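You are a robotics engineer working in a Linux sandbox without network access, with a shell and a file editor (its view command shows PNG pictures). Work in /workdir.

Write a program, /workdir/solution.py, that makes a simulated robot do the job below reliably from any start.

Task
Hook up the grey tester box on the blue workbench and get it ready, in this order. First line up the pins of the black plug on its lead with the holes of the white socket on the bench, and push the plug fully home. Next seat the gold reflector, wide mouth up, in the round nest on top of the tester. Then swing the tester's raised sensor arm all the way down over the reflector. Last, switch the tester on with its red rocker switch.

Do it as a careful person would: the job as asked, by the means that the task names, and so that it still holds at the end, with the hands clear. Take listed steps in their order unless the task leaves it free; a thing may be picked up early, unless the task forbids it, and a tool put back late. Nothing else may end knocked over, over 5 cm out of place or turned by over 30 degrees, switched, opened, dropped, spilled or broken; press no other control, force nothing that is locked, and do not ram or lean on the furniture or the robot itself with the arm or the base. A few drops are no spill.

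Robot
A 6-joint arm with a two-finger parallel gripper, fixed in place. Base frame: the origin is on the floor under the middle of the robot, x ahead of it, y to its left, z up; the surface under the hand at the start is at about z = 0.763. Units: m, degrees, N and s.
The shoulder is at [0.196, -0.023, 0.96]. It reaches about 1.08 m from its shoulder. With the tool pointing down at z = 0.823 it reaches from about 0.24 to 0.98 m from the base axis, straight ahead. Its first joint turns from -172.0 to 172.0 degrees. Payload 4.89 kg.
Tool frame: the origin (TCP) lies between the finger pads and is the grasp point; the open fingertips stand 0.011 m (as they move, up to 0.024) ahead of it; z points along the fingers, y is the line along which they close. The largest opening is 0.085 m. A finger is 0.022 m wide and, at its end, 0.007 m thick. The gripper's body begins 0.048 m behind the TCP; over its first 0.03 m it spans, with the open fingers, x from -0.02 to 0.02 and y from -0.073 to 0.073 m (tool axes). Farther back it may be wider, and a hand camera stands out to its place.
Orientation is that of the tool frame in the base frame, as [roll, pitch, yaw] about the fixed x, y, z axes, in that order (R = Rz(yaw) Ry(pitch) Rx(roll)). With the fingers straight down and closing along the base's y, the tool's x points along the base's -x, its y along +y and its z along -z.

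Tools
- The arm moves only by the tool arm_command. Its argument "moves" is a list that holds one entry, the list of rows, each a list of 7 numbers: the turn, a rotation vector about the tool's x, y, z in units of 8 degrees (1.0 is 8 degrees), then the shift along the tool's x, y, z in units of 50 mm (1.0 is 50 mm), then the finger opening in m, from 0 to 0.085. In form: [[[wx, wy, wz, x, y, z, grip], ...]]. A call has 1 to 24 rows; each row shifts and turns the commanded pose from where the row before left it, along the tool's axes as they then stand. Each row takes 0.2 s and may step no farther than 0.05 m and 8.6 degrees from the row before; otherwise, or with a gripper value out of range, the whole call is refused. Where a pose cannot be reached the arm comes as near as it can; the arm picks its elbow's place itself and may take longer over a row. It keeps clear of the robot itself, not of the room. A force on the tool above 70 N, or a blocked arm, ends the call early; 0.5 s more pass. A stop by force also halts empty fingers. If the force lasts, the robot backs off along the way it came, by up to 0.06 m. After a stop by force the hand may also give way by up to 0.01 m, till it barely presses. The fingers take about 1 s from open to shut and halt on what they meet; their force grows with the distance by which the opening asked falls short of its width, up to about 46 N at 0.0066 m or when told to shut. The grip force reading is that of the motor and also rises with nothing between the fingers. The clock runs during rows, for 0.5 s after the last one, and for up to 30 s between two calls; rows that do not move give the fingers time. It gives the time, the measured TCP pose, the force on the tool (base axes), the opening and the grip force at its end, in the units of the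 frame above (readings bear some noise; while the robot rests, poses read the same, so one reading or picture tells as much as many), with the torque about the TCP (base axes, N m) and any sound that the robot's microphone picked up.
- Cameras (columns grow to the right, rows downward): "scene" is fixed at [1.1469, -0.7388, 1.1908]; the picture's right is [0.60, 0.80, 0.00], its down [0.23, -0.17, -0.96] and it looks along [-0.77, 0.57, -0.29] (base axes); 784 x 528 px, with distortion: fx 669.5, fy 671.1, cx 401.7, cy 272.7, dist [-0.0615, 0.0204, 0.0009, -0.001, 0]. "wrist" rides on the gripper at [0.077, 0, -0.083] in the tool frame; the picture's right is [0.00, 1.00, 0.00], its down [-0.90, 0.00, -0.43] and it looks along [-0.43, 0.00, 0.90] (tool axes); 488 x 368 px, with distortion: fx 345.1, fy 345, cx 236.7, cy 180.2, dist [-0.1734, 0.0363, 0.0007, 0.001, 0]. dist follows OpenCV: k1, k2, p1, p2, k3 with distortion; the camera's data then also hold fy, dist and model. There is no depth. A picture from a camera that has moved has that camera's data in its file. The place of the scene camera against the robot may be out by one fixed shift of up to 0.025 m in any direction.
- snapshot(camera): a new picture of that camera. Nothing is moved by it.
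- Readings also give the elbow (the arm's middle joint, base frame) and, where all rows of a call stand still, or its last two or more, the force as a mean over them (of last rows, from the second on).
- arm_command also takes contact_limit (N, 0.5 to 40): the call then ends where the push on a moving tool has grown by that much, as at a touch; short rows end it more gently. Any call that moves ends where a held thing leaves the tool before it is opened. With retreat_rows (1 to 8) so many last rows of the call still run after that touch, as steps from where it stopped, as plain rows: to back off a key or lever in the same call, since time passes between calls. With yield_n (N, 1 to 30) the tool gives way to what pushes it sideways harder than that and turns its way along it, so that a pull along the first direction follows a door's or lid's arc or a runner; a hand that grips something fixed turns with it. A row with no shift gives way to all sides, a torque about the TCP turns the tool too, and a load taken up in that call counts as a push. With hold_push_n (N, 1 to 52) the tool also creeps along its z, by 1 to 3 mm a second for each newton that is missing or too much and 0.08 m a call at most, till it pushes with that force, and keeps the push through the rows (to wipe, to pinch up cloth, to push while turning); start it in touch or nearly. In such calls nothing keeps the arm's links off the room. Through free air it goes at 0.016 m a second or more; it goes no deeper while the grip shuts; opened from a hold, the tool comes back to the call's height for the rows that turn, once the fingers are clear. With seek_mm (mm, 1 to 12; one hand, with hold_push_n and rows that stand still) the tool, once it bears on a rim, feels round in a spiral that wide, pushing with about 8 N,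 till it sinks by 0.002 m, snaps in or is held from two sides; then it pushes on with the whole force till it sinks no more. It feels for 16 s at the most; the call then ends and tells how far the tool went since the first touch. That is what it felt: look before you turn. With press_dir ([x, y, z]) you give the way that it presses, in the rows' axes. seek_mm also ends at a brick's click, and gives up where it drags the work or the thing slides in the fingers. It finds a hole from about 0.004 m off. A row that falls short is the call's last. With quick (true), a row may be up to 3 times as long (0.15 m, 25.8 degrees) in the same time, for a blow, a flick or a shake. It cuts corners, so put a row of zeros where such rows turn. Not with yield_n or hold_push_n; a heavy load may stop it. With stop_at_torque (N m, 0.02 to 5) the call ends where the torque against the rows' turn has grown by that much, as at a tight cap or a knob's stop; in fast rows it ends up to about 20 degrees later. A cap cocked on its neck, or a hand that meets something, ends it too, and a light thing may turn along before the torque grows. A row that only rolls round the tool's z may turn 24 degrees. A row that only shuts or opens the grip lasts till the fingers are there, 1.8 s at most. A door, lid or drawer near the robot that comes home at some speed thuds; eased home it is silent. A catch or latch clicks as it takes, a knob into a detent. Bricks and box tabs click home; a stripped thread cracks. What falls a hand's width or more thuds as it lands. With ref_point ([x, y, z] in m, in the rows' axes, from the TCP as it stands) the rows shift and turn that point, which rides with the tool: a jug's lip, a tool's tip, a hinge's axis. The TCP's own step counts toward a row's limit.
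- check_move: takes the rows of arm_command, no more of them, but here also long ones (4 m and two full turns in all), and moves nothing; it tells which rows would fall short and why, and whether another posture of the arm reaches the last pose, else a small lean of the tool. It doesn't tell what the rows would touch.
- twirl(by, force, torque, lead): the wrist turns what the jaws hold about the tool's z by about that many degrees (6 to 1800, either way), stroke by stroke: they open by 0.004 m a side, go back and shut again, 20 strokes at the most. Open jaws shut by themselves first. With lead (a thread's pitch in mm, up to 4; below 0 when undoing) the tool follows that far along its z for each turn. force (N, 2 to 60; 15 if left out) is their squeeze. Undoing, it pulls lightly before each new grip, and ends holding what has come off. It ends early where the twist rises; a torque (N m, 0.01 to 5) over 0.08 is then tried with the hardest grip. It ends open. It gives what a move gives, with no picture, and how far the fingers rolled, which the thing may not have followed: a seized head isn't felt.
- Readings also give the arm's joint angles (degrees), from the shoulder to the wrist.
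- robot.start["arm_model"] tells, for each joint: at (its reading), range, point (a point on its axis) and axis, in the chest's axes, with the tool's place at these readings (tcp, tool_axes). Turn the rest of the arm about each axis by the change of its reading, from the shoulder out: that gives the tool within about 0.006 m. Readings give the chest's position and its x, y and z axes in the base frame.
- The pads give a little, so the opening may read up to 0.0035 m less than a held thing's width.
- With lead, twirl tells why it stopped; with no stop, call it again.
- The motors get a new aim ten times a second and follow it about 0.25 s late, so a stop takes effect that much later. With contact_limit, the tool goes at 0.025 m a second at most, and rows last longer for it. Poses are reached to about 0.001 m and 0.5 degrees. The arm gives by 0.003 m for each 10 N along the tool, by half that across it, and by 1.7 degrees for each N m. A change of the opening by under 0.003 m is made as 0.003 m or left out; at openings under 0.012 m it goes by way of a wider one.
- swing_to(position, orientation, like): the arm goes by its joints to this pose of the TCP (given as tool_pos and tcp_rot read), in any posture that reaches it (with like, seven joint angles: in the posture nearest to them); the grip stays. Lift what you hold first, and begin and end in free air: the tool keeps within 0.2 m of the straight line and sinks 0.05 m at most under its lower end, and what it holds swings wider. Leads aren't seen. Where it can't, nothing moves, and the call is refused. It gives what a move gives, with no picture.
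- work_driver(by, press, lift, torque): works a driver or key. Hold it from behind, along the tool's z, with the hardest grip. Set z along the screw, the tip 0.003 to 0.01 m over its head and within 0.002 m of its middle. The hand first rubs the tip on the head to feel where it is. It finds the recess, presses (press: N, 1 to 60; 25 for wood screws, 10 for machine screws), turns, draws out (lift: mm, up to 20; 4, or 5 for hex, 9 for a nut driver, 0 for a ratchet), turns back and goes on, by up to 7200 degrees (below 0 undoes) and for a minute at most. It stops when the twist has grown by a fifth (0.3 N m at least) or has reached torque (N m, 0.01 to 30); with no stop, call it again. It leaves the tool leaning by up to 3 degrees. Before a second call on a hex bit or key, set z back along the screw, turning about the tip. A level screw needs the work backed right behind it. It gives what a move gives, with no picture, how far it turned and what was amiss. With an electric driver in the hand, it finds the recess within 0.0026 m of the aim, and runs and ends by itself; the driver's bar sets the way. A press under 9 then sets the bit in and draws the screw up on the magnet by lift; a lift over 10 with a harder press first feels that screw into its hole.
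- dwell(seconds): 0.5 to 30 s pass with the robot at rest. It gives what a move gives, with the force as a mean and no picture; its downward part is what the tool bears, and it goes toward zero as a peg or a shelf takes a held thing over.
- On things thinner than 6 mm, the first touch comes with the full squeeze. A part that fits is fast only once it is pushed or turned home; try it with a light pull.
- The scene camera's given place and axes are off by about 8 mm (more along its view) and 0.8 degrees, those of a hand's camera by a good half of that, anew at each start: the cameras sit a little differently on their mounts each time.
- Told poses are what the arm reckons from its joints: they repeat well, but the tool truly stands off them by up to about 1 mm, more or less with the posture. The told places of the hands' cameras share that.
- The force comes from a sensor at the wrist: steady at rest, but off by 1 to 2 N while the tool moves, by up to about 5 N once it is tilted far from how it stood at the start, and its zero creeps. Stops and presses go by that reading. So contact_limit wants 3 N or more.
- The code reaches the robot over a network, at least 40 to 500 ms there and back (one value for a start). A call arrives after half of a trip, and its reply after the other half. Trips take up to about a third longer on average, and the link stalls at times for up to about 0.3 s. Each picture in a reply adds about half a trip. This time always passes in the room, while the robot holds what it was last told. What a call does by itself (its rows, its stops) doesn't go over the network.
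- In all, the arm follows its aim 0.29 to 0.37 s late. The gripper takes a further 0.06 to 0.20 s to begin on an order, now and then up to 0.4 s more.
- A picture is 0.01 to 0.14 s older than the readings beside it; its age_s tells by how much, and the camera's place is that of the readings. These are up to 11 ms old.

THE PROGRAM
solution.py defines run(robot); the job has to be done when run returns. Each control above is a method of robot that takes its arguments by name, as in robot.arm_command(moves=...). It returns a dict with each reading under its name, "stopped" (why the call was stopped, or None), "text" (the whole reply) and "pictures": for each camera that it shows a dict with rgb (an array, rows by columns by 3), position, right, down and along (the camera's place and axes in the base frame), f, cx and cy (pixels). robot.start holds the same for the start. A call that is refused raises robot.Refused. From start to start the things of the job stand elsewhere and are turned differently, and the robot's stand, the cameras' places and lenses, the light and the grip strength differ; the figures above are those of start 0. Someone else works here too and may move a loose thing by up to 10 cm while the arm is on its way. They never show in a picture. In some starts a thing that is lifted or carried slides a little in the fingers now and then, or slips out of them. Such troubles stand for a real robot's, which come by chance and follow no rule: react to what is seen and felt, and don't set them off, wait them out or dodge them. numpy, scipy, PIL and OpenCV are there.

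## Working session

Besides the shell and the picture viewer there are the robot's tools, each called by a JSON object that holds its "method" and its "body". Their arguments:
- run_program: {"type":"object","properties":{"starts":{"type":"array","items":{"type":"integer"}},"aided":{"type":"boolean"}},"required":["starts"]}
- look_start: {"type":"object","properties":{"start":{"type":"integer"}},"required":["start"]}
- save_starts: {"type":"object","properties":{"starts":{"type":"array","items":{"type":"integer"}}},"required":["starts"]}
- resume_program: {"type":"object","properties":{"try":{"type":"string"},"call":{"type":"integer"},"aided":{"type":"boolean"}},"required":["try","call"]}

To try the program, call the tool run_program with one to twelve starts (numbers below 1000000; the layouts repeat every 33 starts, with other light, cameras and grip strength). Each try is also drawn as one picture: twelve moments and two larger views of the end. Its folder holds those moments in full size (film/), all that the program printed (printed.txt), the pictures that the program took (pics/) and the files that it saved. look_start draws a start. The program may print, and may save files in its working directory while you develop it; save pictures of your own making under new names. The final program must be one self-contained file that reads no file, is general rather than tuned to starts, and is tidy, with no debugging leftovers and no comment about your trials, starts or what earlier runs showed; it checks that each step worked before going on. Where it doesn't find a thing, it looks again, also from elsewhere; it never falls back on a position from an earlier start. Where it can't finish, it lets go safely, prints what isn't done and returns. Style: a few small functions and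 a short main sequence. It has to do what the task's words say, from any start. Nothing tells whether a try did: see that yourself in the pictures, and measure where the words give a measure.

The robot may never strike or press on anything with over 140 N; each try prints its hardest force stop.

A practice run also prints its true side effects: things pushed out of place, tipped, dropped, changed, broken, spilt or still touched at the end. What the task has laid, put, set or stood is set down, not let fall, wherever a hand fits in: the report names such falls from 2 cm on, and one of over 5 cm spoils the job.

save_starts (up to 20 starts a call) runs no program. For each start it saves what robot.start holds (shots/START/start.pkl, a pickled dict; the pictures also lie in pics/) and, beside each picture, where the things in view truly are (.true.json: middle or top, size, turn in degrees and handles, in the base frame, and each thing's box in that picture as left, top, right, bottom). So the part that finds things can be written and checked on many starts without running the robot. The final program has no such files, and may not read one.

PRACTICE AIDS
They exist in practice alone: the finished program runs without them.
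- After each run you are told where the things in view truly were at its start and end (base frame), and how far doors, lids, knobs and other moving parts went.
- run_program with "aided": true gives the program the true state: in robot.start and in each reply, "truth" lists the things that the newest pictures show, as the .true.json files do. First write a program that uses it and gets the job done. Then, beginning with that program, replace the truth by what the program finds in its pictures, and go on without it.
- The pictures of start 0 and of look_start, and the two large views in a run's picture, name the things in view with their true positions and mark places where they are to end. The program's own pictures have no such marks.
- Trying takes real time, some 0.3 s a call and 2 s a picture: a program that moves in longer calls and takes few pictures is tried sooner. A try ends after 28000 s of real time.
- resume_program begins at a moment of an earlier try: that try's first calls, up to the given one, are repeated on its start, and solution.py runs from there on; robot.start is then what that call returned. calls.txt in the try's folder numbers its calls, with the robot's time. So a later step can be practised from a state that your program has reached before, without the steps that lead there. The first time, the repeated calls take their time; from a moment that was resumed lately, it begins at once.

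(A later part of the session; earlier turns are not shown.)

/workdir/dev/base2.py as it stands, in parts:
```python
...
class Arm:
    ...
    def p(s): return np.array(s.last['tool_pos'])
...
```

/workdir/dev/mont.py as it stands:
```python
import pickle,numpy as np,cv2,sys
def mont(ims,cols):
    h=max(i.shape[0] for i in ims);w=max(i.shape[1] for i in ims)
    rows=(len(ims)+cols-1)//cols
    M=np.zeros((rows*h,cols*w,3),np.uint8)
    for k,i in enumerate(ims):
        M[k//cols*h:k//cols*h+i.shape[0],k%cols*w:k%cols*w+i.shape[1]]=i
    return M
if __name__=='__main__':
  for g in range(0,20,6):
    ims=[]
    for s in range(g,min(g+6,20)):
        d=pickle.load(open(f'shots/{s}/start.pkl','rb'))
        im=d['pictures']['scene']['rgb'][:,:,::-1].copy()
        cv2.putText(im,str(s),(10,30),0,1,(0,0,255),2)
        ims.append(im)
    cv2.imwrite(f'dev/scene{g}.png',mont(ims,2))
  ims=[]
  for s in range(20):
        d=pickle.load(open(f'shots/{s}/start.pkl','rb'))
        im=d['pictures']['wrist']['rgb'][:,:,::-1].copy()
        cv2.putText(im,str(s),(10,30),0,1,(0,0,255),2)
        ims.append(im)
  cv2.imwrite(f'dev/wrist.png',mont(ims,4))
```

{"method": "run_program", "body": {"starts": [0,1,2,3,4,6,7,8,9,10,14,18], "aided": true}}

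```text
start 0: the program ran to its end; ended at 46 s after 27 calls; force stops 0; side effects: none; picture: runs/006_start0/film.png
truly, at the start (base frame, m): tester plug middle [0.703, -0.182, 0.787], turned 171.0 degrees; socket middle [0.806, -0.121, 0.794], turned 47.0 degrees; gold reflector middle [0.204, -0.296, 0.786], turned -47.0 degrees; tester nest top [0.545, -0.487, 0.808], turned 47.0 degrees; sensor arm middle [0.504, -0.353, 0.915], turned to 120.0 degrees (shut 0.0, open 120.0); power switch middle [0.64, -0.473, 0.813], turned to -12.0 degrees (shut -12.0, open 12.0); reflector middle [0.291, -0.642, 0.79], turned -141.0 degrees; reflector middle [0.231, -0.711, 0.79], turned -117.0 degrees; reflector middle [0.174, -0.775, 0.79], turned 110.0 degrees
truly, at the end (base frame, m): tester plug middle [0.703, -0.182, 0.787], turned 171.0 degrees; socket middle [0.806, -0.121, 0.794], turned 47.0 degrees; gold reflector middle [0.204, -0.296, 0.786], turned -47.0 degrees; tester nest top [0.545, -0.487, 0.808], turned 47.0 degrees; sensor arm middle [0.504, -0.353, 0.915], turned to 120.0 degrees (shut 0.0, open 120.0); power switch middle [0.64, -0.473, 0.813], turned to -12.0 degrees (shut -12.0, open 12.0); frosted lens middle [0.376, -0.538, 0.768], turned 47.0 degrees; reflector middle [0.291, -0.642, 0.79], turned -141.0 degrees; black lens tray middle [0.406, -0.569, 0.772], turned 44.0 degrees; reflector middle [0.231, -0.711, 0.79], turned -117.0 degrees; frosted lens middle [0.438, -0.601, 0.768], turned 47.0 degrees
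truly, parts that move: sensor arm turns from 0 (shut) to 120 (open) degrees: 120 at the start, 120 to 120 on the way, 120 at the end; power switch turns from -12 (shut) to 12 (open) degrees: -12 at the start, -12 to -12 on the way, -12 at the end; test button slides from 0 (shut) to 3 (open) mm: -0 at the start, -0 to -0 on the way, -0 at the end; count button slides from 0 (shut) to 3 (open) mm: -0 at the start, -0 to -0 on the way, -0 at the end; reset button slides from 0 (shut) to 3 (open) mm: -0 at the start, -0 to -0 on the way, -0 at the end; bench scale tare button slides from 0 (shut) to 2 (open) mm: -0 at the start, -0 to -0 on the way, -0 at the end

start 1: the program ran to its end; ended at 50 s after 27 calls; force stops 0; side effects: none; picture: runs/006_start1/film.png
truly, at the start (base frame, m): tester plug middle [0.768, -0.31, 0.793], turned -75.0 degrees; socket middle [0.843, -0.186, 0.799], turned 44.0 degrees; gold reflector middle [0.214, -0.462, 0.792], turned -117.0 degrees; tester nest top [0.563, -0.538, 0.813], turned 44.0 degrees; sensor arm middle [0.529, -0.402, 0.921], turned to 120.0 degrees (shut 0.0, open 120.0); power switch middle [0.658, -0.528, 0.819], turned to -12.0 degrees (shut -12.0, open 12.0)
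truly, at the end (base frame, m): tester plug middle [0.768, -0.31, 0.793], turned -75.0 degrees; socket middle [0.843, -0.186, 0.799], turned 44.0 degrees; gold reflector middle [0.214, -0.462, 0.792], turned -117.0 degrees; tester nest top [0.563, -0.538, 0.813], turned 44.0 degrees; sensor arm middle [0.529, -0.402, 0.921], turned to 120.0 degrees (shut 0.0, open 120.0); power switch middle [0.658, -0.528, 0.819], turned to -12.0 degrees (shut -12.0, open 12.0); reflector middle [0.301, -0.679, 0.796], turned -144.0 degrees; frosted lens middle [0.391, -0.58, 0.773], turned 44.0 degrees; reflector middle [0.237, -0.744, 0.796], turned -120.0 degrees; black lens tray middle [0.42, -0.612, 0.777], turned 41.0 degrees; reflector middle [0.359, -0.745, 0.796], turned 179.0 degrees; grey work tray middle [0.271, -0.775, 0.783], turned 46.0 degrees; reflector middle [0.177, -0.806, 0.796], turned 107.0 degrees; frosted lens middle [0.449, -0.646, 0.773], turned 44.0 degrees; reflector middle [0.303, -0.803, 0.796], turned 73.0 degrees
truly, parts that move: sensor arm turns from 0 (shut) to 120 (open) degrees: 120 at the start, 120 to 120 on the way, 120 at the end; power switch turns from -12 (shut) to 12 (open) degrees: -12 at the start, -12 to -12 on the way, -12 at the end; test button slides from 0 (shut) to 3 (open) mm: -0 at the start, -0 to -0 on the way, -0 at the end; count button slides from 0 (shut) to 3 (open) mm: -0 at the start, -0 to -0 on the way, -0 at the end; reset button slides from 0 (shut) to 3 (open) mm: -0 at the start, -0 to -0 on the way, -0 at the end; bench scale tare button slides from 0 (shut) to 2 (open) mm: -0 at the start, -0 to -0 on the way, -0 at the end

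start 2: the program ran to its end; ended at 55 s after 27 calls; force stops 0; side effects: none; picture: runs/006_start2/film.png
truly, at the start (base frame, m): tester plug middle [0.636, -0.318, 0.774], turned 174.0 degrees; socket middle [0.848, -0.247, 0.781], turned 41.0 degrees; gold reflector middle [0.462, -0.287, 0.774], turned 85.0 degrees; tester nest top [0.552, -0.585, 0.795], turned 41.0 degrees; sensor arm middle [0.525, -0.448, 0.903], turned to 120.0 degrees (shut 0.0, open 120.0); power switch middle [0.648, -0.58, 0.801], turned to -12.0 degrees (shut -12.0, open 12.0)
truly, at the end (base frame, m): tester plug middle [0.636, -0.318, 0.774], turned 174.0 degrees; socket middle [0.848, -0.247, 0.781], turned 41.0 degrees; gold reflector middle [0.462, -0.287, 0.774], turned 85.0 degrees; tester nest top [0.552, -0.585, 0.795], turned 41.0 degrees; sensor arm middle [0.525, -0.448, 0.903], turned to 120.0 degrees (shut 0.0, open 120.0); power switch middle [0.648, -0.58, 0.801], turned to -12.0 degrees (shut -12.0, open 12.0); tester lead middle [0.628, -0.37, 0.763]; frosted lens middle [0.379, -0.619, 0.755], turned 41.0 degrees; test button middle [0.68, -0.553, 0.799], slid to -0.0 (shut 0.0, open 0.003); black lens tray middle [0.406, -0.653, 0.759], turned 38.0 degrees; frosted lens middle [0.434, -0.688, 0.755], turned 41.0 degrees
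truly, parts that move: sensor arm turns from 0 (shut) to 120 (open) degrees: 120 at the start, 120 to 120 on the way, 120 at the end; power switch turns from -12 (shut) to 12 (open) degrees: -12 at the start, -12 to -12 on the way, -12 at the end; test button slides from 0 (shut) to 3 (open) mm: -0 at the start, -0 to -0 on the way, -0 at the end; count button slides from 0 (shut) to 3 (open) mm: -0 at the start, -0 to -0 on the way, -0 at the end; reset button slides from 0 (shut) to 3 (open) mm: -0 at the start, -0 to -0 on the way, -0 at the end; bench scale tare button slides from 0 (shut) to 2 (open) mm: -0 at the start, -0 to -0 on the way, -0 at the end

start 3: the program ran to its end; ended at 51 s after 27 calls; force stops 0; side effects: none; picture: runs/006_start3/film.png
truly, at the start (base frame, m): tester plug middle [0.689, -0.133, 0.788], turned 128.0 degrees; socket middle [0.862, -0.056, 0.794], turned 49.0 degrees; gold reflector middle [0.316, -0.39, 0.787], turned 101.0 degrees; tester nest top [0.616, -0.431, 0.808], turned 49.0 degrees; sensor arm middle [0.569, -0.299, 0.916], turned to 120.0 degrees (shut 0.0, open 120.0); power switch middle [0.71, -0.413, 0.814], turned to -12.0 degrees (shut -12.0, open 12.0)
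truly, at the end (base frame, m): tester plug middle [0.689, -0.133, 0.788], turned 128.0 degrees; socket middle [0.862, -0.056, 0.794], turned 49.0 degrees; gold reflector middle [0.316, -0.39, 0.787], turned 101.0 degrees; tester nest top [0.616, -0.431, 0.808], turned 49.0 degrees; sensor arm middle [0.569, -0.299, 0.916], turned to 120.0 degrees (shut 0.0, open 120.0); power switch middle [0.71, -0.413, 0.814], turned to -12.0 degrees (shut -12.0, open 12.0); reflector middle [0.368, -0.595, 0.791], turned -139.0 degrees; frosted lens middle [0.449, -0.489, 0.769], turned 49.0 degrees; black lens tray middle [0.48, -0.518, 0.772], turned 46.0 degrees; reflector middle [0.31, -0.667, 0.791], turned -115.0 degrees; reflector middle [0.432, -0.656, 0.791], turned -175.0 degrees; frosted lens middle [0.513, -0.549, 0.769], turned 49.0 degrees; grey work tray middle [0.347, -0.694, 0.778], turned 51.0 degrees; reflector middle [0.381, -0.719, 0.791], turned 78.0 degrees; reflector middle [0.256, -0.734, 0.791], turned 112.0 degrees; reflector middle [0.322, -0.791, 0.791], turned -127.0 degrees
truly, parts that move: sensor arm turns from 0 (shut) to 120 (open) degrees: 120 at the start, 120 to 120 on the way, 120 at the end; power switch turns from -12 (shut) to 12 (open) degrees: -12 at the start, -12 to -12 on the way, -12 at the end; test button slides from 0 (shut) to 3 (open) mm: -0 at the start, -0 to -0 on the way, -0 at the end; count button slides from 0 (shut) to 3 (open) mm: -0 at the start, -0 to -0 on the way, -0 at the end; reset button slides from 0 (shut) to 3 (open) mm: -0 at the start, -0 to -0 on the way, -0 at the end; bench scale tare button slides from 0 (shut) to 2 (open) mm: -0 at the start, -0 to -0 on the way, -0 at the end

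start 4: the program ran to its end; ended at 45 s after 27 calls; force stops 0; side effects: none; picture: runs/006_start4/film.png
truly, at the start (base frame, m): tester plug middle [0.815, -0.321, 0.781], turned -115.0 degrees; socket middle [0.862, -0.082, 0.789], turned 51.0 degrees; gold reflector middle [0.458, -0.131, 0.781], turned 38.0 degrees; tester nest top [0.627, -0.464, 0.803], turned 51.0 degrees; sensor arm middle [0.577, -0.334, 0.91], turned to 120.0 degrees (shut 0.0, open 120.0); power switch middle [0.72, -0.443, 0.808], turned to -12.0 degrees (shut -12.0, open 12.0); frosted lens middle [0.462, -0.527, 0.763], turned 51.0 degrees; black lens tray middle [0.494, -0.556, 0.766], turned 48.0 degrees; frosted lens middle [0.527, -0.586, 0.763], turned 51.0 degrees; reflector middle [0.384, -0.636, 0.785], turned -138.0 degrees; test button middle [0.747, -0.411, 0.807], slid to -0.0 (shut 0.0, open 0.003); reflector middle [0.45, -0.694, 0.785], turned -174.0 degrees
truly, at the end (base frame, m): tester plug middle [0.815, -0.321, 0.781], turned -115.0 degrees; socket middle [0.862, -0.082, 0.789], turned 51.0 degrees; gold reflector middle [0.458, -0.131, 0.781], turned 38.0 degrees; tester nest top [0.627, -0.464, 0.803], turned 51.0 degrees; sensor arm middle [0.577, -0.334, 0.91], turned to 120.0 degrees (shut 0.0, open 120.0); power switch middle [0.72, -0.443, 0.808], turned to -12.0 degrees (shut -12.0, open 12.0); tester lead middle [0.763, -0.244, 0.771]; frosted lens middle [0.462, -0.527, 0.763], turned 51.0 degrees; test button middle [0.747, -0.411, 0.807], slid to -0.0 (shut 0.0, open 0.003); black lens tray middle [0.494, -0.556, 0.766], turned 48.0 degrees
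truly, parts that move: sensor arm turns from 0 (shut) to 120 (open) degrees: 120 at the start, 120 to 120 on the way, 120 at the end; power switch turns from -12 (shut) to 12 (open) degrees: -12 at the start, -12 to -12 on the way, -12 at the end; test button slides from 0 (shut) to 3 (open) mm: -0 at the start, -0 to -0 on the way, -0 at the end; count button slides from 0 (shut) to 3 (open) mm: -0 at the start, -0 to -0 on the way, -0 at the end; reset button slides from 0 (shut) to 3 (open) mm: -0 at the start, -0 to -0 on the way, -0 at the end; bench scale tare button slides from 0 (shut) to 2 (open) mm: -0 at the start, -0 to -0 on the way, -0 at the end

start 6: the program ran to its end; ended at 45 s after 27 calls; force stops 0; side effects: none; picture: runs/006_start6/film.png
truly, at the start (base frame, m): tester plug middle [0.795, -0.242, 0.782], turned -141.0 degrees; socket middle [0.903, -0.011, 0.789], turned 52.0 degrees; gold reflector middle [0.394, -0.267, 0.781], turned 82.0 degrees; tester nest top [0.675, -0.398, 0.803], turned 52.0 degrees; sensor arm middle [0.623, -0.268, 0.91], turned to 120.0 degrees (shut 0.0, open 120.0); power switch middle [0.768, -0.376, 0.808], turned to -12.0 degrees (shut -12.0, open 12.0); reflector middle [0.436, -0.574, 0.785], turned -136.0 degrees; frosted lens middle [0.512, -0.464, 0.763], turned 52.0 degrees; black lens tray middle [0.544, -0.492, 0.767], turned 49.0 degrees; reflector middle [0.382, -0.648, 0.785], turned -112.0 degrees; reflector middle [0.503, -0.632, 0.785], turned -173.0 degrees; frosted lens middle [0.578, -0.521, 0.763], turned 52.0 degrees; grey work tray middle [0.42, -0.674, 0.773], turned 54.0 degrees; reflector middle [0.455, -0.697, 0.785], turned 81.0 degrees; reflector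 middle [0.331, -0.718, 0.785], turned 115.0 degrees; reflector middle [0.4, -0.772, 0.785], turned -124.0 degrees
truly, at the end (base frame, m): tester plug middle [0.795, -0.242, 0.782], turned -141.0 degrees; socket middle [0.903, -0.011, 0.789], turned 52.0 degrees; gold reflector middle [0.394, -0.267, 0.781], turned 82.0 degrees; tester nest top [0.675, -0.398, 0.803], turned 52.0 degrees; sensor arm middle [0.623, -0.268, 0.91], turned to 120.0 degrees (shut 0.0, open 120.0); power switch middle [0.768, -0.376, 0.808], turned to -12.0 degrees (shut -12.0, open 12.0); frosted lens middle [0.512, -0.464, 0.763], turned 52.0 degrees; black lens tray middle [0.544, -0.492, 0.767], turned 49.0 degrees; frosted lens middle [0.578, -0.521, 0.763], turned 52.0 degrees
truly, parts that move: sensor arm turns from 0 (shut) to 120 (open) degrees: 120 at the start, 120 to 120 on the way, 120 at the end; power switch turns from -12 (shut) to 12 (open) degrees: -12 at the start, -12 to -12 on the way, -12 at the end; test button slides from 0 (shut) to 3 (open) mm: -0 at the start, -0 to -0 on the way, -0 at the end; count button slides from 0 (shut) to 3 (open) mm: -0 at the start, -0 to -0 on the way, -0 at the end; reset button slides from 0 (shut) to 3 (open) mm: -0 at the start, -0 to -0 on the way, -0 at the end; bench scale tare button slides from 0 (shut) to 2 (open) mm: -0 at the start, -0 to -0 on the way, -0 at the end

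start 7: the program ran to its end; ended at 50 s after 27 calls; force stops 0; side effects: none; picture: runs/006_start7/film.png
truly, at the start (base frame, m): tester plug middle [0.599, -0.269, 0.783], turned -82.0 degrees; socket middle [0.835, -0.133, 0.791], turned 46.0 degrees; gold reflector middle [0.187, -0.355, 0.783], turned -5.0 degrees; tester nest top [0.571, -0.496, 0.805], turned 46.0 degrees; sensor arm middle [0.531, -0.362, 0.913], turned to 120.0 degrees (shut 0.0, open 120.0); power switch middle [0.666, -0.483, 0.81], turned to -12.0 degrees (shut -12.0, open 12.0)
truly, at the end (base frame, m): tester plug middle [0.599, -0.269, 0.783], turned -82.0 degrees; socket middle [0.835, -0.133, 0.791], turned 46.0 degrees; gold reflector middle [0.187, -0.355, 0.783], turned -5.0 degrees; tester nest top [0.571, -0.496, 0.805], turned 46.0 degrees; sensor arm middle [0.531, -0.362, 0.913], turned to 120.0 degrees (shut 0.0, open 120.0); power switch middle [0.666, -0.483, 0.81], turned to -12.0 degrees (shut -12.0, open 12.0); reflector middle [0.317, -0.649, 0.787], turned -142.0 degrees; frosted lens middle [0.402, -0.546, 0.765], turned 46.0 degrees; reflector middle [0.255, -0.718, 0.787], turned -118.0 degrees; black lens tray middle [0.432, -0.578, 0.769], turned 43.0 degrees; frosted lens middle [0.463, -0.61, 0.765], turned 46.0 degrees; reflector middle [0.378, -0.713, 0.787], turned -178.0 degrees; grey work tray middle [0.291, -0.747, 0.775], turned 48.0 degrees; reflector middle [0.198, -0.782, 0.787], turned 109.0 degrees
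truly, parts that move: sensor arm turns from 0 (shut) to 120 (open) degrees: 120 at the start, 120 to 120 on the way, 120 at the end; power switch turns from -12 (shut) to 12 (open) degrees: -12 at the start, -12 to -12 on the way, -12 at the end; test button slides from 0 (shut) to 3 (open) mm: -0 at the start, -0 to -0 on the way, -0 at the end; count button slides from 0 (shut) to 3 (open) mm: -0 at the start, -0 to -0 on the way, -0 at the end; reset button slides from 0 (shut) to 3 (open) mm: -0 at the start, -0 to -0 on the way, -0 at the end; bench scale tare button slides from 0 (shut) to 2 (open) mm: -0 at the start, -0 to -0 on the way, -0 at the end

start 8: the program ran to its end; ended at 46 s after 27 calls; force stops 0; side effects: none; picture: runs/006_start8/film.png
truly, at the start (base frame, m): tester plug middle [0.945, -0.129, 0.79], turned -25.0 degrees; socket middle [0.848, -0.092, 0.797], turned 45.0 degrees; gold reflector middle [0.387, -0.117, 0.79], turned -164.0 degrees; tester nest top [0.575, -0.448, 0.811], turned 45.0 degrees; sensor arm middle [0.538, -0.314, 0.919], turned to 120.0 degrees (shut 0.0, open 120.0); power switch middle [0.67, -0.437, 0.817], turned to -12.0 degrees (shut -12.0, open 12.0)
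truly, at the end (base frame, m): tester plug middle [0.945, -0.129, 0.79], turned -25.0 degrees; socket middle [0.848, -0.092, 0.797], turned 45.0 degrees; gold reflector middle [0.387, -0.117, 0.79], turned -164.0 degrees; tester nest top [0.575, -0.448, 0.811], turned 45.0 degrees; sensor arm middle [0.538, -0.314, 0.919], turned to 120.0 degrees (shut 0.0, open 120.0); power switch middle [0.67, -0.437, 0.817], turned to -12.0 degrees (shut -12.0, open 12.0); black lens tray middle [0.433, -0.526, 0.775], turned 42.0 degrees
truly, parts that move: sensor arm turns from 0 (shut) to 120 (open) degrees: 120 at the start, 120 to 120 on the way, 120 at the end; power switch turns from -12 (shut) to 12 (open) degrees: -12 at the start, -12 to -12 on the way, -12 at the end; test button slides from 0 (shut) to 3 (open) mm: -0 at the start, -0 to -0 on the way, -0 at the end; count button slides from 0 (shut) to 3 (open) mm: -0 at the start, -0 to -0 on the way, -0 at the end; reset button slides from 0 (shut) to 3 (open) mm: -0 at the start, -0 to -0 on the way, -0 at the end; bench scale tare button slides from 0 (shut) to 2 (open) mm: -0 at the start, -0 to -0 on the way, -0 at the end
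short [-0.038 -0.01  -0.   ] None

start 9: the program ran to its end; ended at 53 s after 27 calls; force stops 0; side effects: none; picture: runs/006_start9/film.png
truly, at the start (base frame, m): tester plug middle [0.767, -0.189, 0.78], turned 47.0 degrees; socket middle [0.818, -0.124, 0.787], turned 48.0 degrees; gold reflector middle [0.176, -0.421, 0.779], turned 37.0 degrees; tester nest top [0.567, -0.496, 0.801], turned 48.0 degrees; sensor arm middle [0.522, -0.363, 0.908], turned to 120.0 degrees (shut 0.0, open 120.0); power switch middle [0.661, -0.479, 0.806], turned to -12.0 degrees (shut -12.0, open 12.0); tester lead middle [0.655, -0.253, 0.768]
truly, at the end (base frame, m): socket middle [0.818, -0.124, 0.787], turned 48.0 degrees; gold reflector middle [0.176, -0.421, 0.779], turned 37.0 degrees; tester nest top [0.567, -0.496, 0.801], turned 48.0 degrees; sensor arm middle [0.522, -0.363, 0.908], turned to 120.0 degrees (shut 0.0, open 120.0); power switch middle [0.661, -0.479, 0.806], turned to -12.0 degrees (shut -12.0, open 12.0); reflector middle [0.317, -0.657, 0.783], turned -140.0 degrees; frosted lens middle [0.399, -0.551, 0.761], turned 48.0 degrees; reflector middle [0.258, -0.727, 0.783], turned -116.0 degrees; black lens tray middle [0.43, -0.581, 0.765], turned 45.0 degrees; reflector middle [0.203, -0.793, 0.783], turned 111.0 degrees; grey work tray middle [0.294, -0.755, 0.771], turned 50.0 degrees; reflector middle [0.38, -0.718, 0.783], turned -176.0 degrees; frosted lens middle [0.462, -0.613, 0.761], turned 48.0 degrees; reflector middle [0.328, -0.781, 0.783], turned 77.0 degrees
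truly, parts that move: sensor arm turns from 0 (shut) to 120 (open) degrees: 120 at the start, 120 to 120 on the way, 120 at the end; power switch turns from -12 (shut) to 12 (open) degrees: -12 at the start, -12 to -12 on the way, -12 at the end; test button slides from 0 (shut) to 3 (open) mm: -0 at the start, -0 to -0 on the way, -0 at the end; count button slides from 0 (shut) to 3 (open) mm: -0 at the start, -0 to -0 on the way, -0 at the end; reset button slides from 0 (shut) to 3 (open) mm: -0 at the start, -0 to -0 on the way, -0 at the end; bench scale tare button slides from 0 (shut) to 2 (open) mm: -0 at the start, -0 to -0 on the way, -0 at the end

start 10: the program ran to its end; ended at 47 s after 27 calls; force stops 0; side effects: none; picture: runs/006_start10/film.png
truly, at the start (base frame, m): tester plug middle [0.582, -0.322, 0.793], turned -170.0 degrees; socket middle [0.807, -0.212, 0.8], turned 42.0 degrees; gold reflector middle [0.253, -0.525, 0.792], turned 138.0 degrees; tester nest top [0.515, -0.553, 0.814], turned 42.0 degrees; sensor arm middle [0.486, -0.416, 0.921], turned to 120.0 degrees (shut 0.0, open 120.0); power switch middle [0.611, -0.547, 0.819], turned to -12.0 degrees (shut -12.0, open 12.0); frosted lens middle [0.343, -0.589, 0.774], turned 42.0 degrees
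truly, at the end (base frame, m): tester plug middle [0.582, -0.322, 0.793], turned -170.0 degrees; socket middle [0.807, -0.212, 0.8], turned 42.0 degrees; gold reflector middle [0.253, -0.525, 0.792], turned 138.0 degrees; tester nest top [0.515, -0.553, 0.814], turned 42.0 degrees; sensor arm middle [0.486, -0.416, 0.921], turned to 120.0 degrees (shut 0.0, open 120.0); power switch middle [0.611, -0.547, 0.819], turned to -12.0 degrees (shut -12.0, open 12.0); reflector middle [0.249, -0.685, 0.796], turned -146.0 degrees; frosted lens middle [0.343, -0.589, 0.774], turned 42.0 degrees; black lens tray middle [0.37, -0.623, 0.778], turned 39.0 degrees; reflector middle [0.183, -0.748, 0.796], turned -122.0 degrees; reflector middle [0.305, -0.753, 0.796], turned 177.0 degrees; frosted lens middle [0.398, -0.658, 0.774], turned 42.0 degrees; grey work tray middle [0.216, -0.78, 0.784], turned 44.0 degrees; reflector middle [0.246, -0.81, 0.796], turned 71.0 degrees; lens bag middle [0.475, -0.839, 0.779]; bagged clear lens middle [0.491, -0.841, 0.783], turned 127.0 degrees
truly, parts that move: sensor arm turns from 0 (shut) to 120 (open) degrees: 120 at the start, 120 to 120 on the way, 120 at the end; power switch turns from -12 (shut) to 12 (open) degrees: -12 at the start, -12 to -12 on the way, -12 at the end; test button slides from 0 (shut) to 3 (open) mm: -0 at the start, -0 to -0 on the way, -0 at the end; count button slides from 0 (shut) to 3 (open) mm: -0 at the start, -0 to -0 on the way, -0 at the end; reset button slides from 0 (shut) to 3 (open) mm: -0 at the start, -0 to -0 on the way, -0 at the end; bench scale tare button slides from 0 (shut) to 2 (open) mm: -0 at the start, -0 to -0 on the way, -0 at the end

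start 14: the program ran to its end; ended at 50 s after 27 calls; force stops 0; side effects: none; picture: runs/006_start14/film.png
truly, at the start (base frame, m): tester plug middle [0.758, -0.354, 0.788], turned -142.0 degrees; socket middle [0.864, -0.182, 0.794], turned 41.0 degrees; gold reflector middle [0.372, -0.205, 0.787], turned -80.0 degrees; tester nest top [0.566, -0.517, 0.808], turned 41.0 degrees; sensor arm middle [0.54, -0.38, 0.916], turned to 120.0 degrees (shut 0.0, open 120.0); power switch middle [0.662, -0.513, 0.814], turned to -12.0 degrees (shut -12.0, open 12.0); tester lead middle [0.735, -0.303, 0.777]; test button middle [0.694, -0.486, 0.812], slid to -0.0 (shut 0.0, open 0.003); frosted lens middle [0.393, -0.55, 0.768], turned 41.0 degrees
truly, at the end (base frame, m): tester plug middle [0.758, -0.354, 0.788], turned -142.0 degrees; socket middle [0.864, -0.182, 0.794], turned 41.0 degrees; gold reflector middle [0.372, -0.205, 0.787], turned -80.0 degrees; tester nest top [0.566, -0.517, 0.808], turned 41.0 degrees; sensor arm middle [0.54, -0.38, 0.916], turned to 120.0 degrees (shut 0.0, open 120.0); power switch middle [0.662, -0.513, 0.814], turned to -12.0 degrees (shut -12.0, open 12.0); frosted lens middle [0.393, -0.55, 0.768], turned 41.0 degrees; black lens tray middle [0.419, -0.584, 0.772], turned 38.0 degrees; frosted lens middle [0.447, -0.619, 0.768], turned 41.0 degrees; reflector middle [0.297, -0.644, 0.791], turned -148.0 degrees
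truly, parts that move: sensor arm turns from 0 (shut) to 120 (open) degrees: 120 at the start, 120 to 120 on the way, 120 at the end; power switch turns from -12 (shut) to 12 (open) degrees: -12 at the start, -12 to -12 on the way, -12 at the end; test button slides from 0 (shut) to 3 (open) mm: -0 at the start, -0 to -0 on the way, -0 at the end; count button slides from 0 (shut) to 3 (open) mm: -0 at the start, -0 to -0 on the way, -0 at the end; reset button slides from 0 (shut) to 3 (open) mm: -0 at the start, -0 to -0 on the way, -0 at the end; bench scale tare button slides from 0 (shut) to 2 (open) mm: -0 at the start, -0 to -0 on the way, -0 at the end

start 18: the program ran to its end; ended at 56 s after 27 calls; force stops 0; side effects: none; picture: runs/006_start18/film.png
truly, at the start (base frame, m): tester plug middle [0.548, -0.269, 0.792], turned 167.0 degrees; socket middle [0.794, -0.173, 0.799], turned 41.0 degrees; gold reflector middle [0.222, -0.31, 0.791], turned -164.0 degrees; tester nest top [0.497, -0.51, 0.813], turned 41.0 degrees; sensor arm middle [0.47, -0.373, 0.921], turned to 120.0 degrees (shut 0.0, open 120.0); power switch middle [0.593, -0.505, 0.818], turned to -12.0 degrees (shut -12.0, open 12.0); tester lead middle [0.546, -0.323, 0.779]; test button middle [0.625, -0.478, 0.817], slid to -0.0 (shut 0.0, open 0.003)
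truly, at the end (base frame, m): tester plug middle [0.548, -0.269, 0.792], turned 167.0 degrees; socket middle [0.794, -0.173, 0.799], turned 41.0 degrees; gold reflector middle [0.222, -0.31, 0.791], turned -164.0 degrees; tester nest top [0.497, -0.51, 0.813], turned 41.0 degrees; sensor arm middle [0.47, -0.373, 0.921], turned to 120.0 degrees (shut 0.0, open 120.0); power switch middle [0.593, -0.505, 0.818], turned to -12.0 degrees (shut -12.0, open 12.0); frosted lens middle [0.324, -0.544, 0.773], turned 41.0 degrees; reflector middle [0.229, -0.638, 0.795], turned -147.0 degrees; black lens tray middle [0.351, -0.577, 0.777], turned 38.0 degrees; frosted lens middle [0.379, -0.613, 0.773], turned 41.0 degrees; reflector middle [0.162, -0.7, 0.795], turned -123.0 degrees; tester lead middle [0.546, -0.323, 0.779]; reflector middle [0.284, -0.707, 0.795], turned 177.0 degrees; grey work tray middle [0.194, -0.733, 0.783], turned 43.0 degrees
truly, parts that move: sensor arm turns from 0 (shut) to 120 (open) degrees: 120 at the start, 120 to 120 on the way, 120 at the end; power switch turns from -12 (shut) to 12 (open) degrees: -12 at the start, -12 to -12 on the way, -12 at the end; test button slides from 0 (shut) to 3 (open) mm: -0 at the start, -0 to -0 on the way, -0 at the end; count button slides from 0 (shut) to 3 (open) mm: -0 at the start, -0 to -0 on the way, -0 at the end; reset button slides from 0 (shut) to 3 (open) mm: -0 at the start, -0 to -0 on the way, -0 at the end; bench scale tare button slides from 0 (shut) to 2 (open) mm: -0 at the start, -0 to -0 on the way, -0 at the end
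```

```bash
cd /workdir; cat > dev/core.py <<'E'
import cv2
import numpy as np
from scipy import ndimage
from scipy.optimize import least_squares
from scipy.spatial.transform import Rotation

UP = np.array([0.0, 0.0, 1.0])

def unit(v):
    return v / np.linalg.norm(v, axis=-1, keepdims=True)

def rotation(vector):
    return Rotation.from_rotvec(vector).as_matrix()

def yawed(degrees):
    return rotation(UP * np.radians(degrees))

def heading(v):
    return np.degrees(np.arctan2(v[1], v[0]))

def wrapped(degrees):
    return (degrees + 180) % 360 - 180

class View:
    """A picture with its camera. `mount` corrects the camera's told pose (turn, shift)."""

    def __init__(self, picture, mount):
        self.rgb = picture["rgb"].astype(np.float32)
        axes = np.column_stack([picture[k] for k in ("right", "down", "along")])
        self.told = np.array(picture["position"], float), Rotation.from_matrix(axes).as_matrix()
        self.focal = np.array([picture["f"], picture.get("fy", picture["f"])])
        self.centre = np.array([picture["cx"], picture["cy"]])
        self.dist = np.array(picture.get("dist", np.zeros(5)), float)
        self.mount = mount

    @property
    def pose(self):
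        place, axes = self.told
        return place + axes @ self.mount[3:], axes @ rotation(self.mount[:3])

    def project(self, points):
        place, axes = self.pose
        q = (points - place) @ axes
        x, y = np.moveaxis(np.clip(q[..., :2] / np.maximum(q[..., 2:], 1e-3), -1.2, 1.2), -1, 0)
        k1, k2, p1, p2, k3 = self.dist
        r2 = x * x + y * y
        radial = 1 + r2 * (k1 + r2 * (k2 + r2 * k3))
        u = x * radial + 2 * p1 * x * y + p2 * (r2 + 2 * x * x)
        v = y * radial + 2 * p2 * x * y + p1 * (r2 + 2 * y * y)
        return np.stack([u, v], -1) * self.focal + self.centre

    def rays(self, pixels):
        flat = (np.reshape(pixels, (-1, 1, 2)) - self.centre) / self.focal
        xy = cv2.undistortPointsIter(flat, np.eye(3), self.dist, None, None, (1, 20, 0))[:, 0]
        rays = unit(np.column_stack([xy, np.ones(len(xy))]) @ self.pose[1].T)
        return rays.reshape(np.shape(pixels)[:-1] + (3,))

    def at_height(self, pixels, z):
        place, rays = self.pose[0], self.rays(pixels)
        return place + rays * (z - place[2]) / rays[..., 2:]

    def sample(self, image, points):
        """The image's values where these points (a 2-D array of them) show; NaN outside."""
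        uv = self.project(points).astype(np.float32)
        return cv2.remap(image, uv, None, cv2.INTER_LINEAR, borderValue=(np.nan,) * 3)

def level_grid(centre, half, step):
    """Points of a level square round `centre`; rows run along x, columns along y."""
    span = np.arange(-round(half / step), round(half / step) + 1) * step
    return centre + np.stack(np.meshgrid(span, span, [0.0], indexing="ij"), -1)[:, :, 0]
E
cat > dev/data.py <<'E'
import pickle,glob,numpy as np
from mont import mont
def load(run):
    D={}
    for d in sorted(glob.glob(f'/workdir/runs/{run:03d}_start*'),key=lambda x:int(x.split('start')[-1])):
        try: L=pickle.load(open(d+'/log.pkl','rb'))
        except FileNotFoundError: continue
        T={}
        for t,r in L:
            for x in r.get('truth',[]): T.setdefault(x['name'],x)
        D[int(d.split('start')[-1])]=(L,T)
    return D
def u8(a): return np.clip(np.nan_to_num(a),0,255).astype(np.uint8)
E
cd dev; python3 - <<'E'
from core import *; from data import *
D=load(6); ims=[]
for s,(L,T) in D.items():
    for k,name,h in ((1,'tester nest',0.13),(3,'tester nest',0.13),(1,'socket',0.07),(6,'socket',0.07),(7,'socket',0.07),(8,'socket',0.07),(9,'tester plug',0.06),(11,'tester plug',0.06),(12,'gold reflector',0.06),(13,'gold reflector',0.06)):
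        v=View(L[k][1]['pictures']['wrist'],np.zeros(6))
        c=np.array(T[name].get('top',T[name].get('centre')))+UP*0.011
        if name=='tester nest': c=c+[0.05,0.02,0]
        ims.append(u8(v.sample(v.rgb,level_grid(c,h,h/80)))[:,:,::-1])
cv2.imwrite('m0.png',mont(ims,10))
E
```

```text
(no output)
```

View /workdir/dev/m0.png

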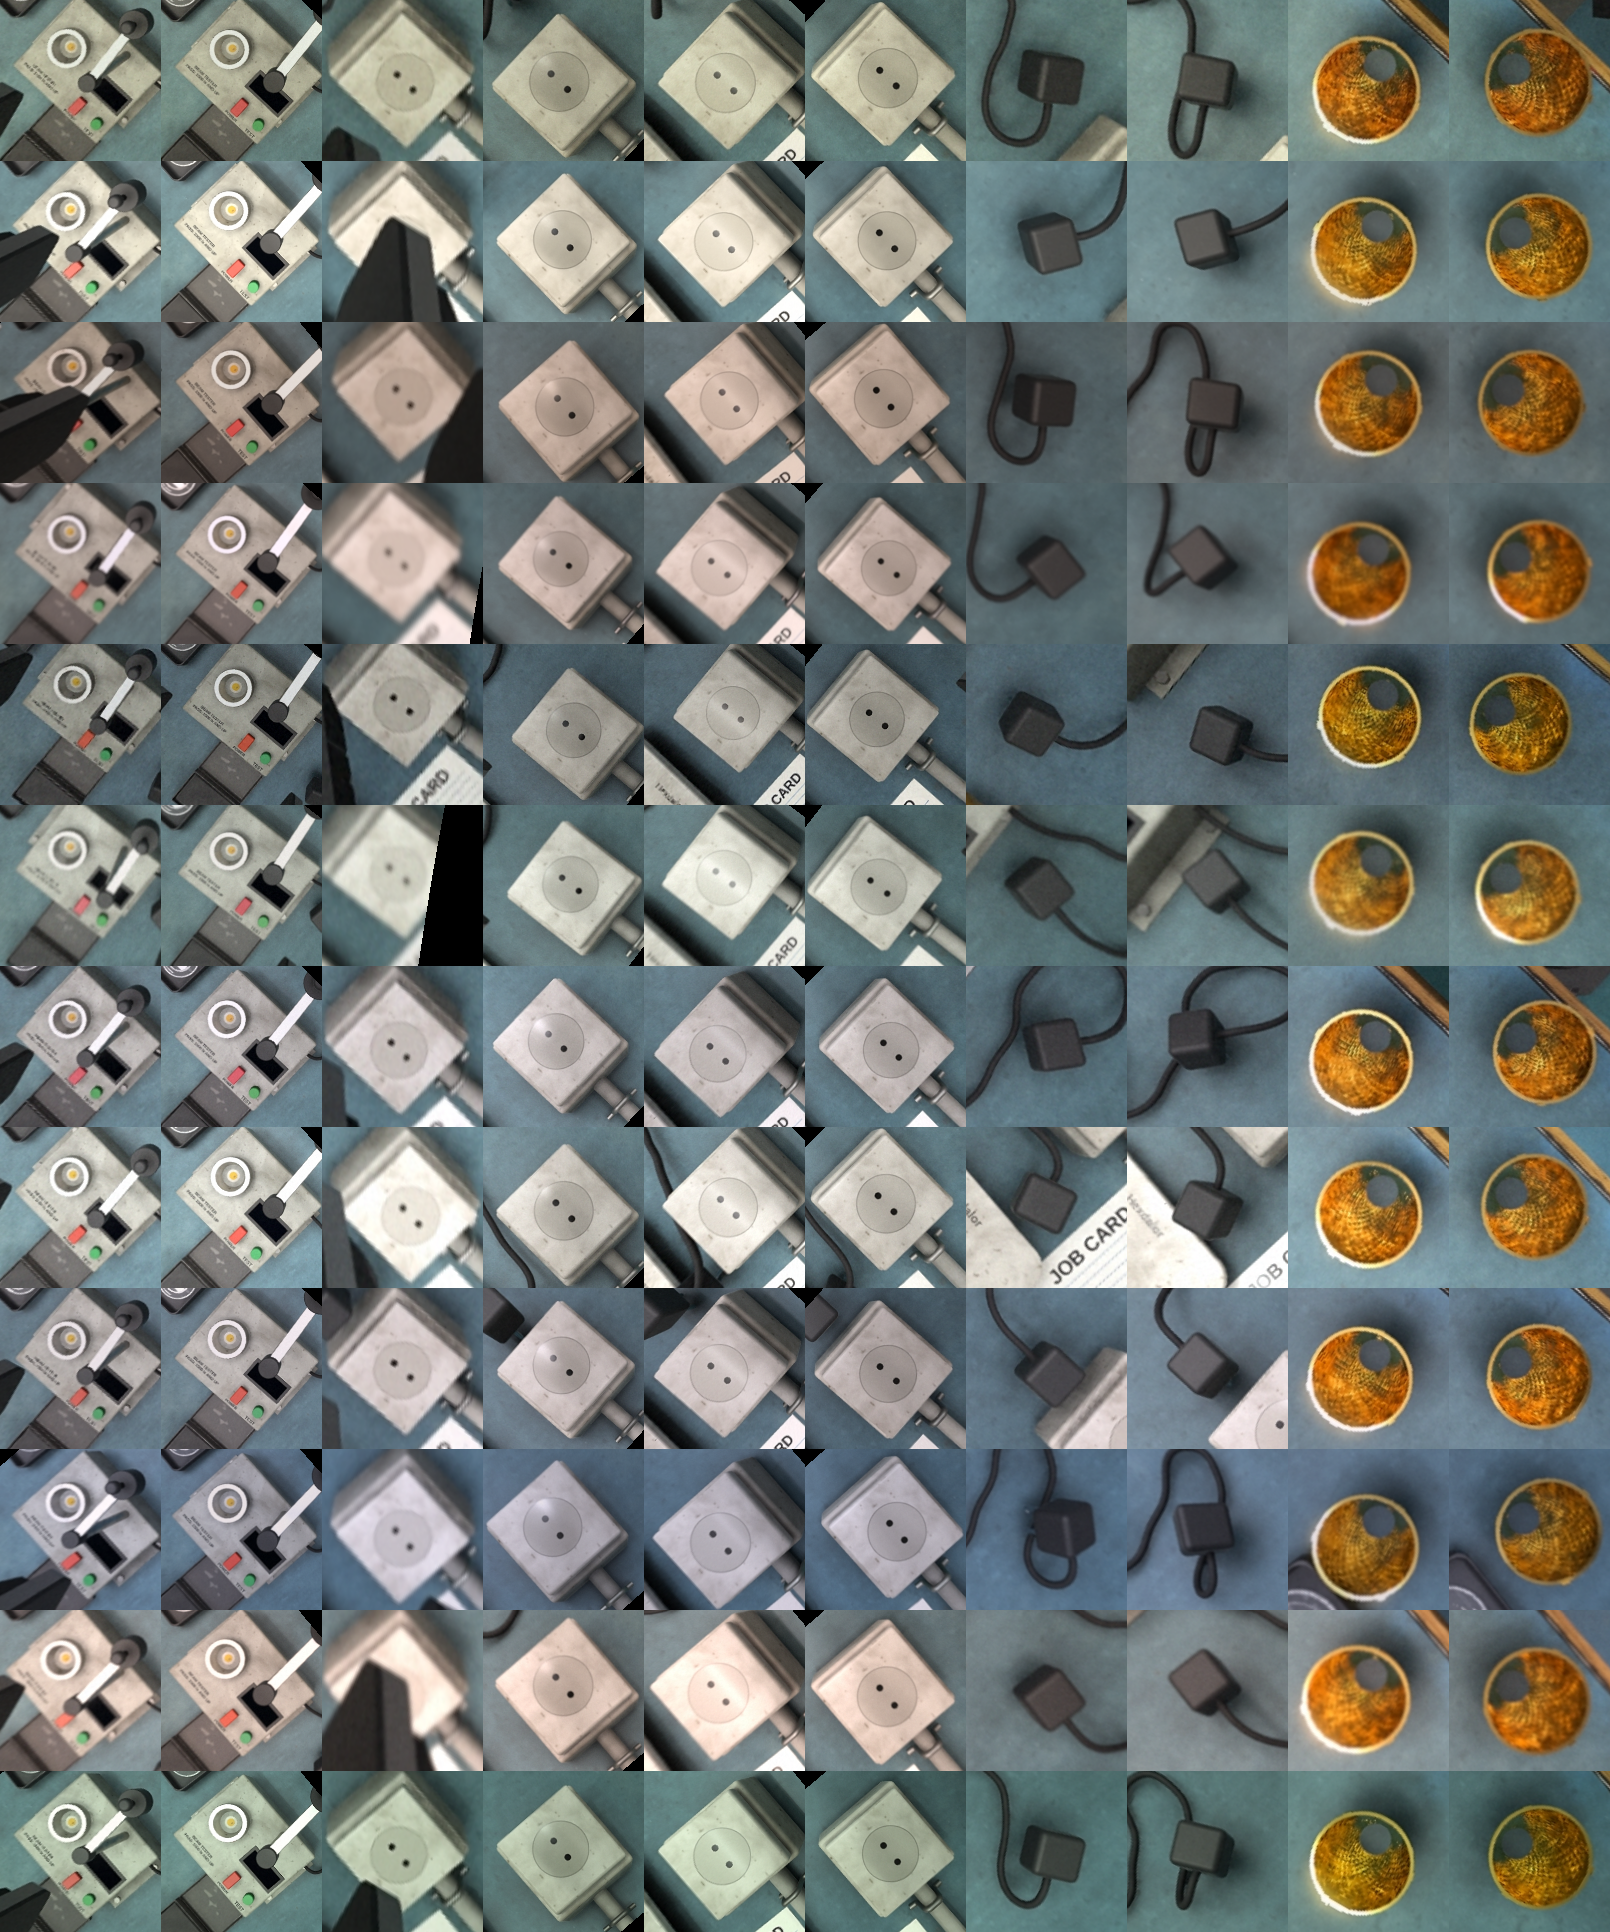

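```bash
cd /workdir/dev; python3 - <<'E'
from core import *; from data import *
np.set_printoptions(precision=3,suppress=True,linewidth=200)
for s in range(0,20,2):
    d=pickle.load(open(f'../shots/{s}/start.pkl','rb')); p=d['pictures']['wrist']
    R=Rotation.from_euler('xyz',d['tcp_rot'],degrees=True).as_matrix()
    print(s,p['rgb'].shape,(p['position']-d['tool_pos'])@R,p['along']@R,p['f'],p['cx'],p['cy'],p['dist'],d['pictures']['scene']['rgb'].shape,d['pictures']['scene']['f'])
D=load(6)
np.set_printoptions(precision=2,suppress=True,linewidth=200)
f=lambda c:np.array([np.log(c[0]/c[1]),np.log(c[2]/c[1]),np.log(c[1])])
for s,(L,T) in D.items():
    def col(k,P,h):
        v=View(L[k][1]['pictures']['wrist'],np.zeros(6))
        return f(np.nanmedian(v.sample(v.rgb,level_grid(np.array(P),h,h/5)).reshape(-1,3),0))
    b=f(np.median(L[10][1]['pictures']['wrist']['rgb'].reshape(-1,3),0))
    t=col(3,T['power switch']['centre'],0.03)
    print(s,'bench',b,'tester-b',t-b,'red-t',col(3,T['power switch']['centre'],0.002)-t,'grn-t',col(3,T['test button']['centre'],0.002)-t,'plug-b',col(10,np.array(T['tester plug']['centre'])+UP*0.02,0.008)-b,'gold-b',col(12,np.array(T['gold reflector']['centre'])+UP*0.02,0.02)-b)
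E
```

```text
0 (368, 488, 3) [ 0.077  0.001 -0.083] [-0.431 -0.001  0.902] 345.1 236.7 180.2 [-0.173  0.036  0.001  0.001  0.   ] (528, 784, 3) 669.5
2 (368, 488, 3) [ 0.077  0.001 -0.083] [-0.43  -0.001  0.903] 345.1 236.7 180.2 [-0.173  0.036  0.001  0.001  0.   ] (528, 784, 3) 675.1
4 (368, 488, 3) [ 0.078  0.001 -0.083] [-0.431  0.     0.902] 345.1 236.7 180.2 [-0.173  0.036  0.001  0.001  0.   ] (528, 784, 3) 675.1
6 (368, 488, 3) [ 0.077  0.001 -0.083] [-0.431  0.     0.902] 345.1 236.7 180.2 [-0.173  0.036  0.001  0.001  0.   ] (528, 784, 3) 651.8
8 (368, 488, 3) [ 0.077  0.001 -0.083] [-0.429 -0.001  0.903] 345.1 236.7 180.2 [-0.173  0.036  0.001  0.001  0.   ] (528, 784, 3) 675.1
10 (368, 488, 3) [ 0.077  0.001 -0.083] [-0.429  0.     0.903] 345.1 236.7 180.2 [-0.173  0.036  0.001  0.001  0.   ] (528, 784, 3) 602.5
12 (368, 488, 3) [ 0.077  0.001 -0.083] [-0.431 -0.001  0.902] 345.1 236.7 180.2 [-0.173  0.036  0.001  0.001  0.   ] (528, 784, 3) 675.1
14 (368, 488, 3) [ 0.077  0.001 -0.083] [-0.43  -0.001  0.903] 345.1 236.7 180.2 [-0.173  0.036  0.001  0.001  0.   ] (528, 784, 3) 675.1
16 (368, 488, 3) [ 0.077  0.001 -0.083] [-0.43   0.001  0.903] 345.1 236.7 180.2 [-0.173  0.036  0.001  0.001  0.   ] (528, 784, 3) 675.1
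18 (368, 488, 3) [ 0.077  0.001 -0.083] [-0.43  -0.     0.903] 345.1 236.7 180.2 [-0.173  0.036  0.001  0.001  0.   ] (528, 784, 3) 675.1
0 bench [-0.22 -0.04  4.96] tester-b [ 0.26 -0.11  0.11] red-t [ 0.75  0.05 -0.55] grn-t [-0.62 -0.41  0.01] plug-b [ 0.21 -0.06 -0.66] gold-b [ 0.68 -1.08 -0.42]
1 bench [-0.2   0.03  4.91] tester-b [ 0.25 -0.14  0.47] red-t [ 0.61 -0.02 -0.5 ] grn-t [-0.59 -0.34  0.03] plug-b [ 0.23 -0.07 -0.31] gold-b [ 0.57 -1.27 -0.34]
2 bench [-0.12  0.03  4.63] tester-b [ 0.28 -0.17  0.32] red-t [ 0.81  0.08 -0.56] grn-t [-0.73 -0.42  0.05] plug-b [ 0.22 -0.07 -0.57] gold-b [ 0.6  -1.43 -0.17]
3 bench [-0.15  0.04  4.7 ] tester-b [ 0.25 -0.11  0.36] red-t [ 0.69 -0.09 -0.5 ] grn-t [-0.58 -0.31  0.01] plug-b [ 0.23 -0.05 -0.25] gold-b [ 0.63 -1.49 -0.38]
4 bench [-0.2   0.06  4.43] tester-b [ 0.25 -0.17  0.45] red-t [ 0.76 -0.16 -0.48] grn-t [-0.07  0.02  0.07] plug-b [ 0.19 -0.06 -0.63] gold-b [ 0.59 -1.87  0.09]
6 bench [-0.22  0.02  4.8 ] tester-b [ 0.26 -0.1   0.3 ] red-t [ 0.66  0.13 -0.5 ] grn-t [-0.47 -0.31  0.04] plug-b [ 0.2  -0.04 -0.18] gold-b [ 0.65 -1.03 -0.18]
7 bench [-0.22  0.08  4.81] tester-b [ 0.29 -0.09  0.3 ] red-t [ 0.72  0.14 -0.52] grn-t [-0.65 -0.46 -0.18] plug-b [ 0.24 -0.03 -0.38] gold-b [ 0.66 -0.93 -0.27]
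8 bench [-0.23  0.07  4.98] tester-b [ 0.27 -0.12  0.32] red-t [ 0.75 -0.07 -0.55] grn-t [-0.69 -0.39  0.02] plug-b [ 0.24 -0.06 -0.46] gold-b [ 0.66 -1.26 -0.24]
9 bench [-0.17  0.12  4.74] tester-b [ 0.23 -0.15  0.37] red-t [ 0.7  -0.06 -0.51] grn-t [-0.63 -0.33  0.02] plug-b [ 0.2  -0.07 -0.3 ] gold-b [ 0.65 -1.2  -0.16]
10 bench [-0.24  0.19  4.73] tester-b [ 0.29 -0.14  0.26] red-t [ 0.8  -0.07 -0.56] grn-t [-0.78 -0.41 -0.67] plug-b [ 0.23 -0.05 -0.89] gold-b [ 0.66 -1.06 -0.31]
14 bench [-0.09  0.02  4.9 ] tester-b [ 0.21 -0.13  0.29] red-t [ 0.67 -0.1  -0.48] grn-t [-0.57 -0.29 -0.15] plug-b [ 0.19 -0.04 -0.29] gold-b [ 0.54 -1.08 -0.31]
18 bench [-0.3  -0.02  4.82] tester-b [ 0.26 -0.11  0.41] red-t [ 0.67 -0.01 -0.5 ] grn-t [-0.52 -0.32  0.02] plug-b [ 0.23 -0.07 -0.26] gold-b [ 0.56 -1.58 -0.28]
```

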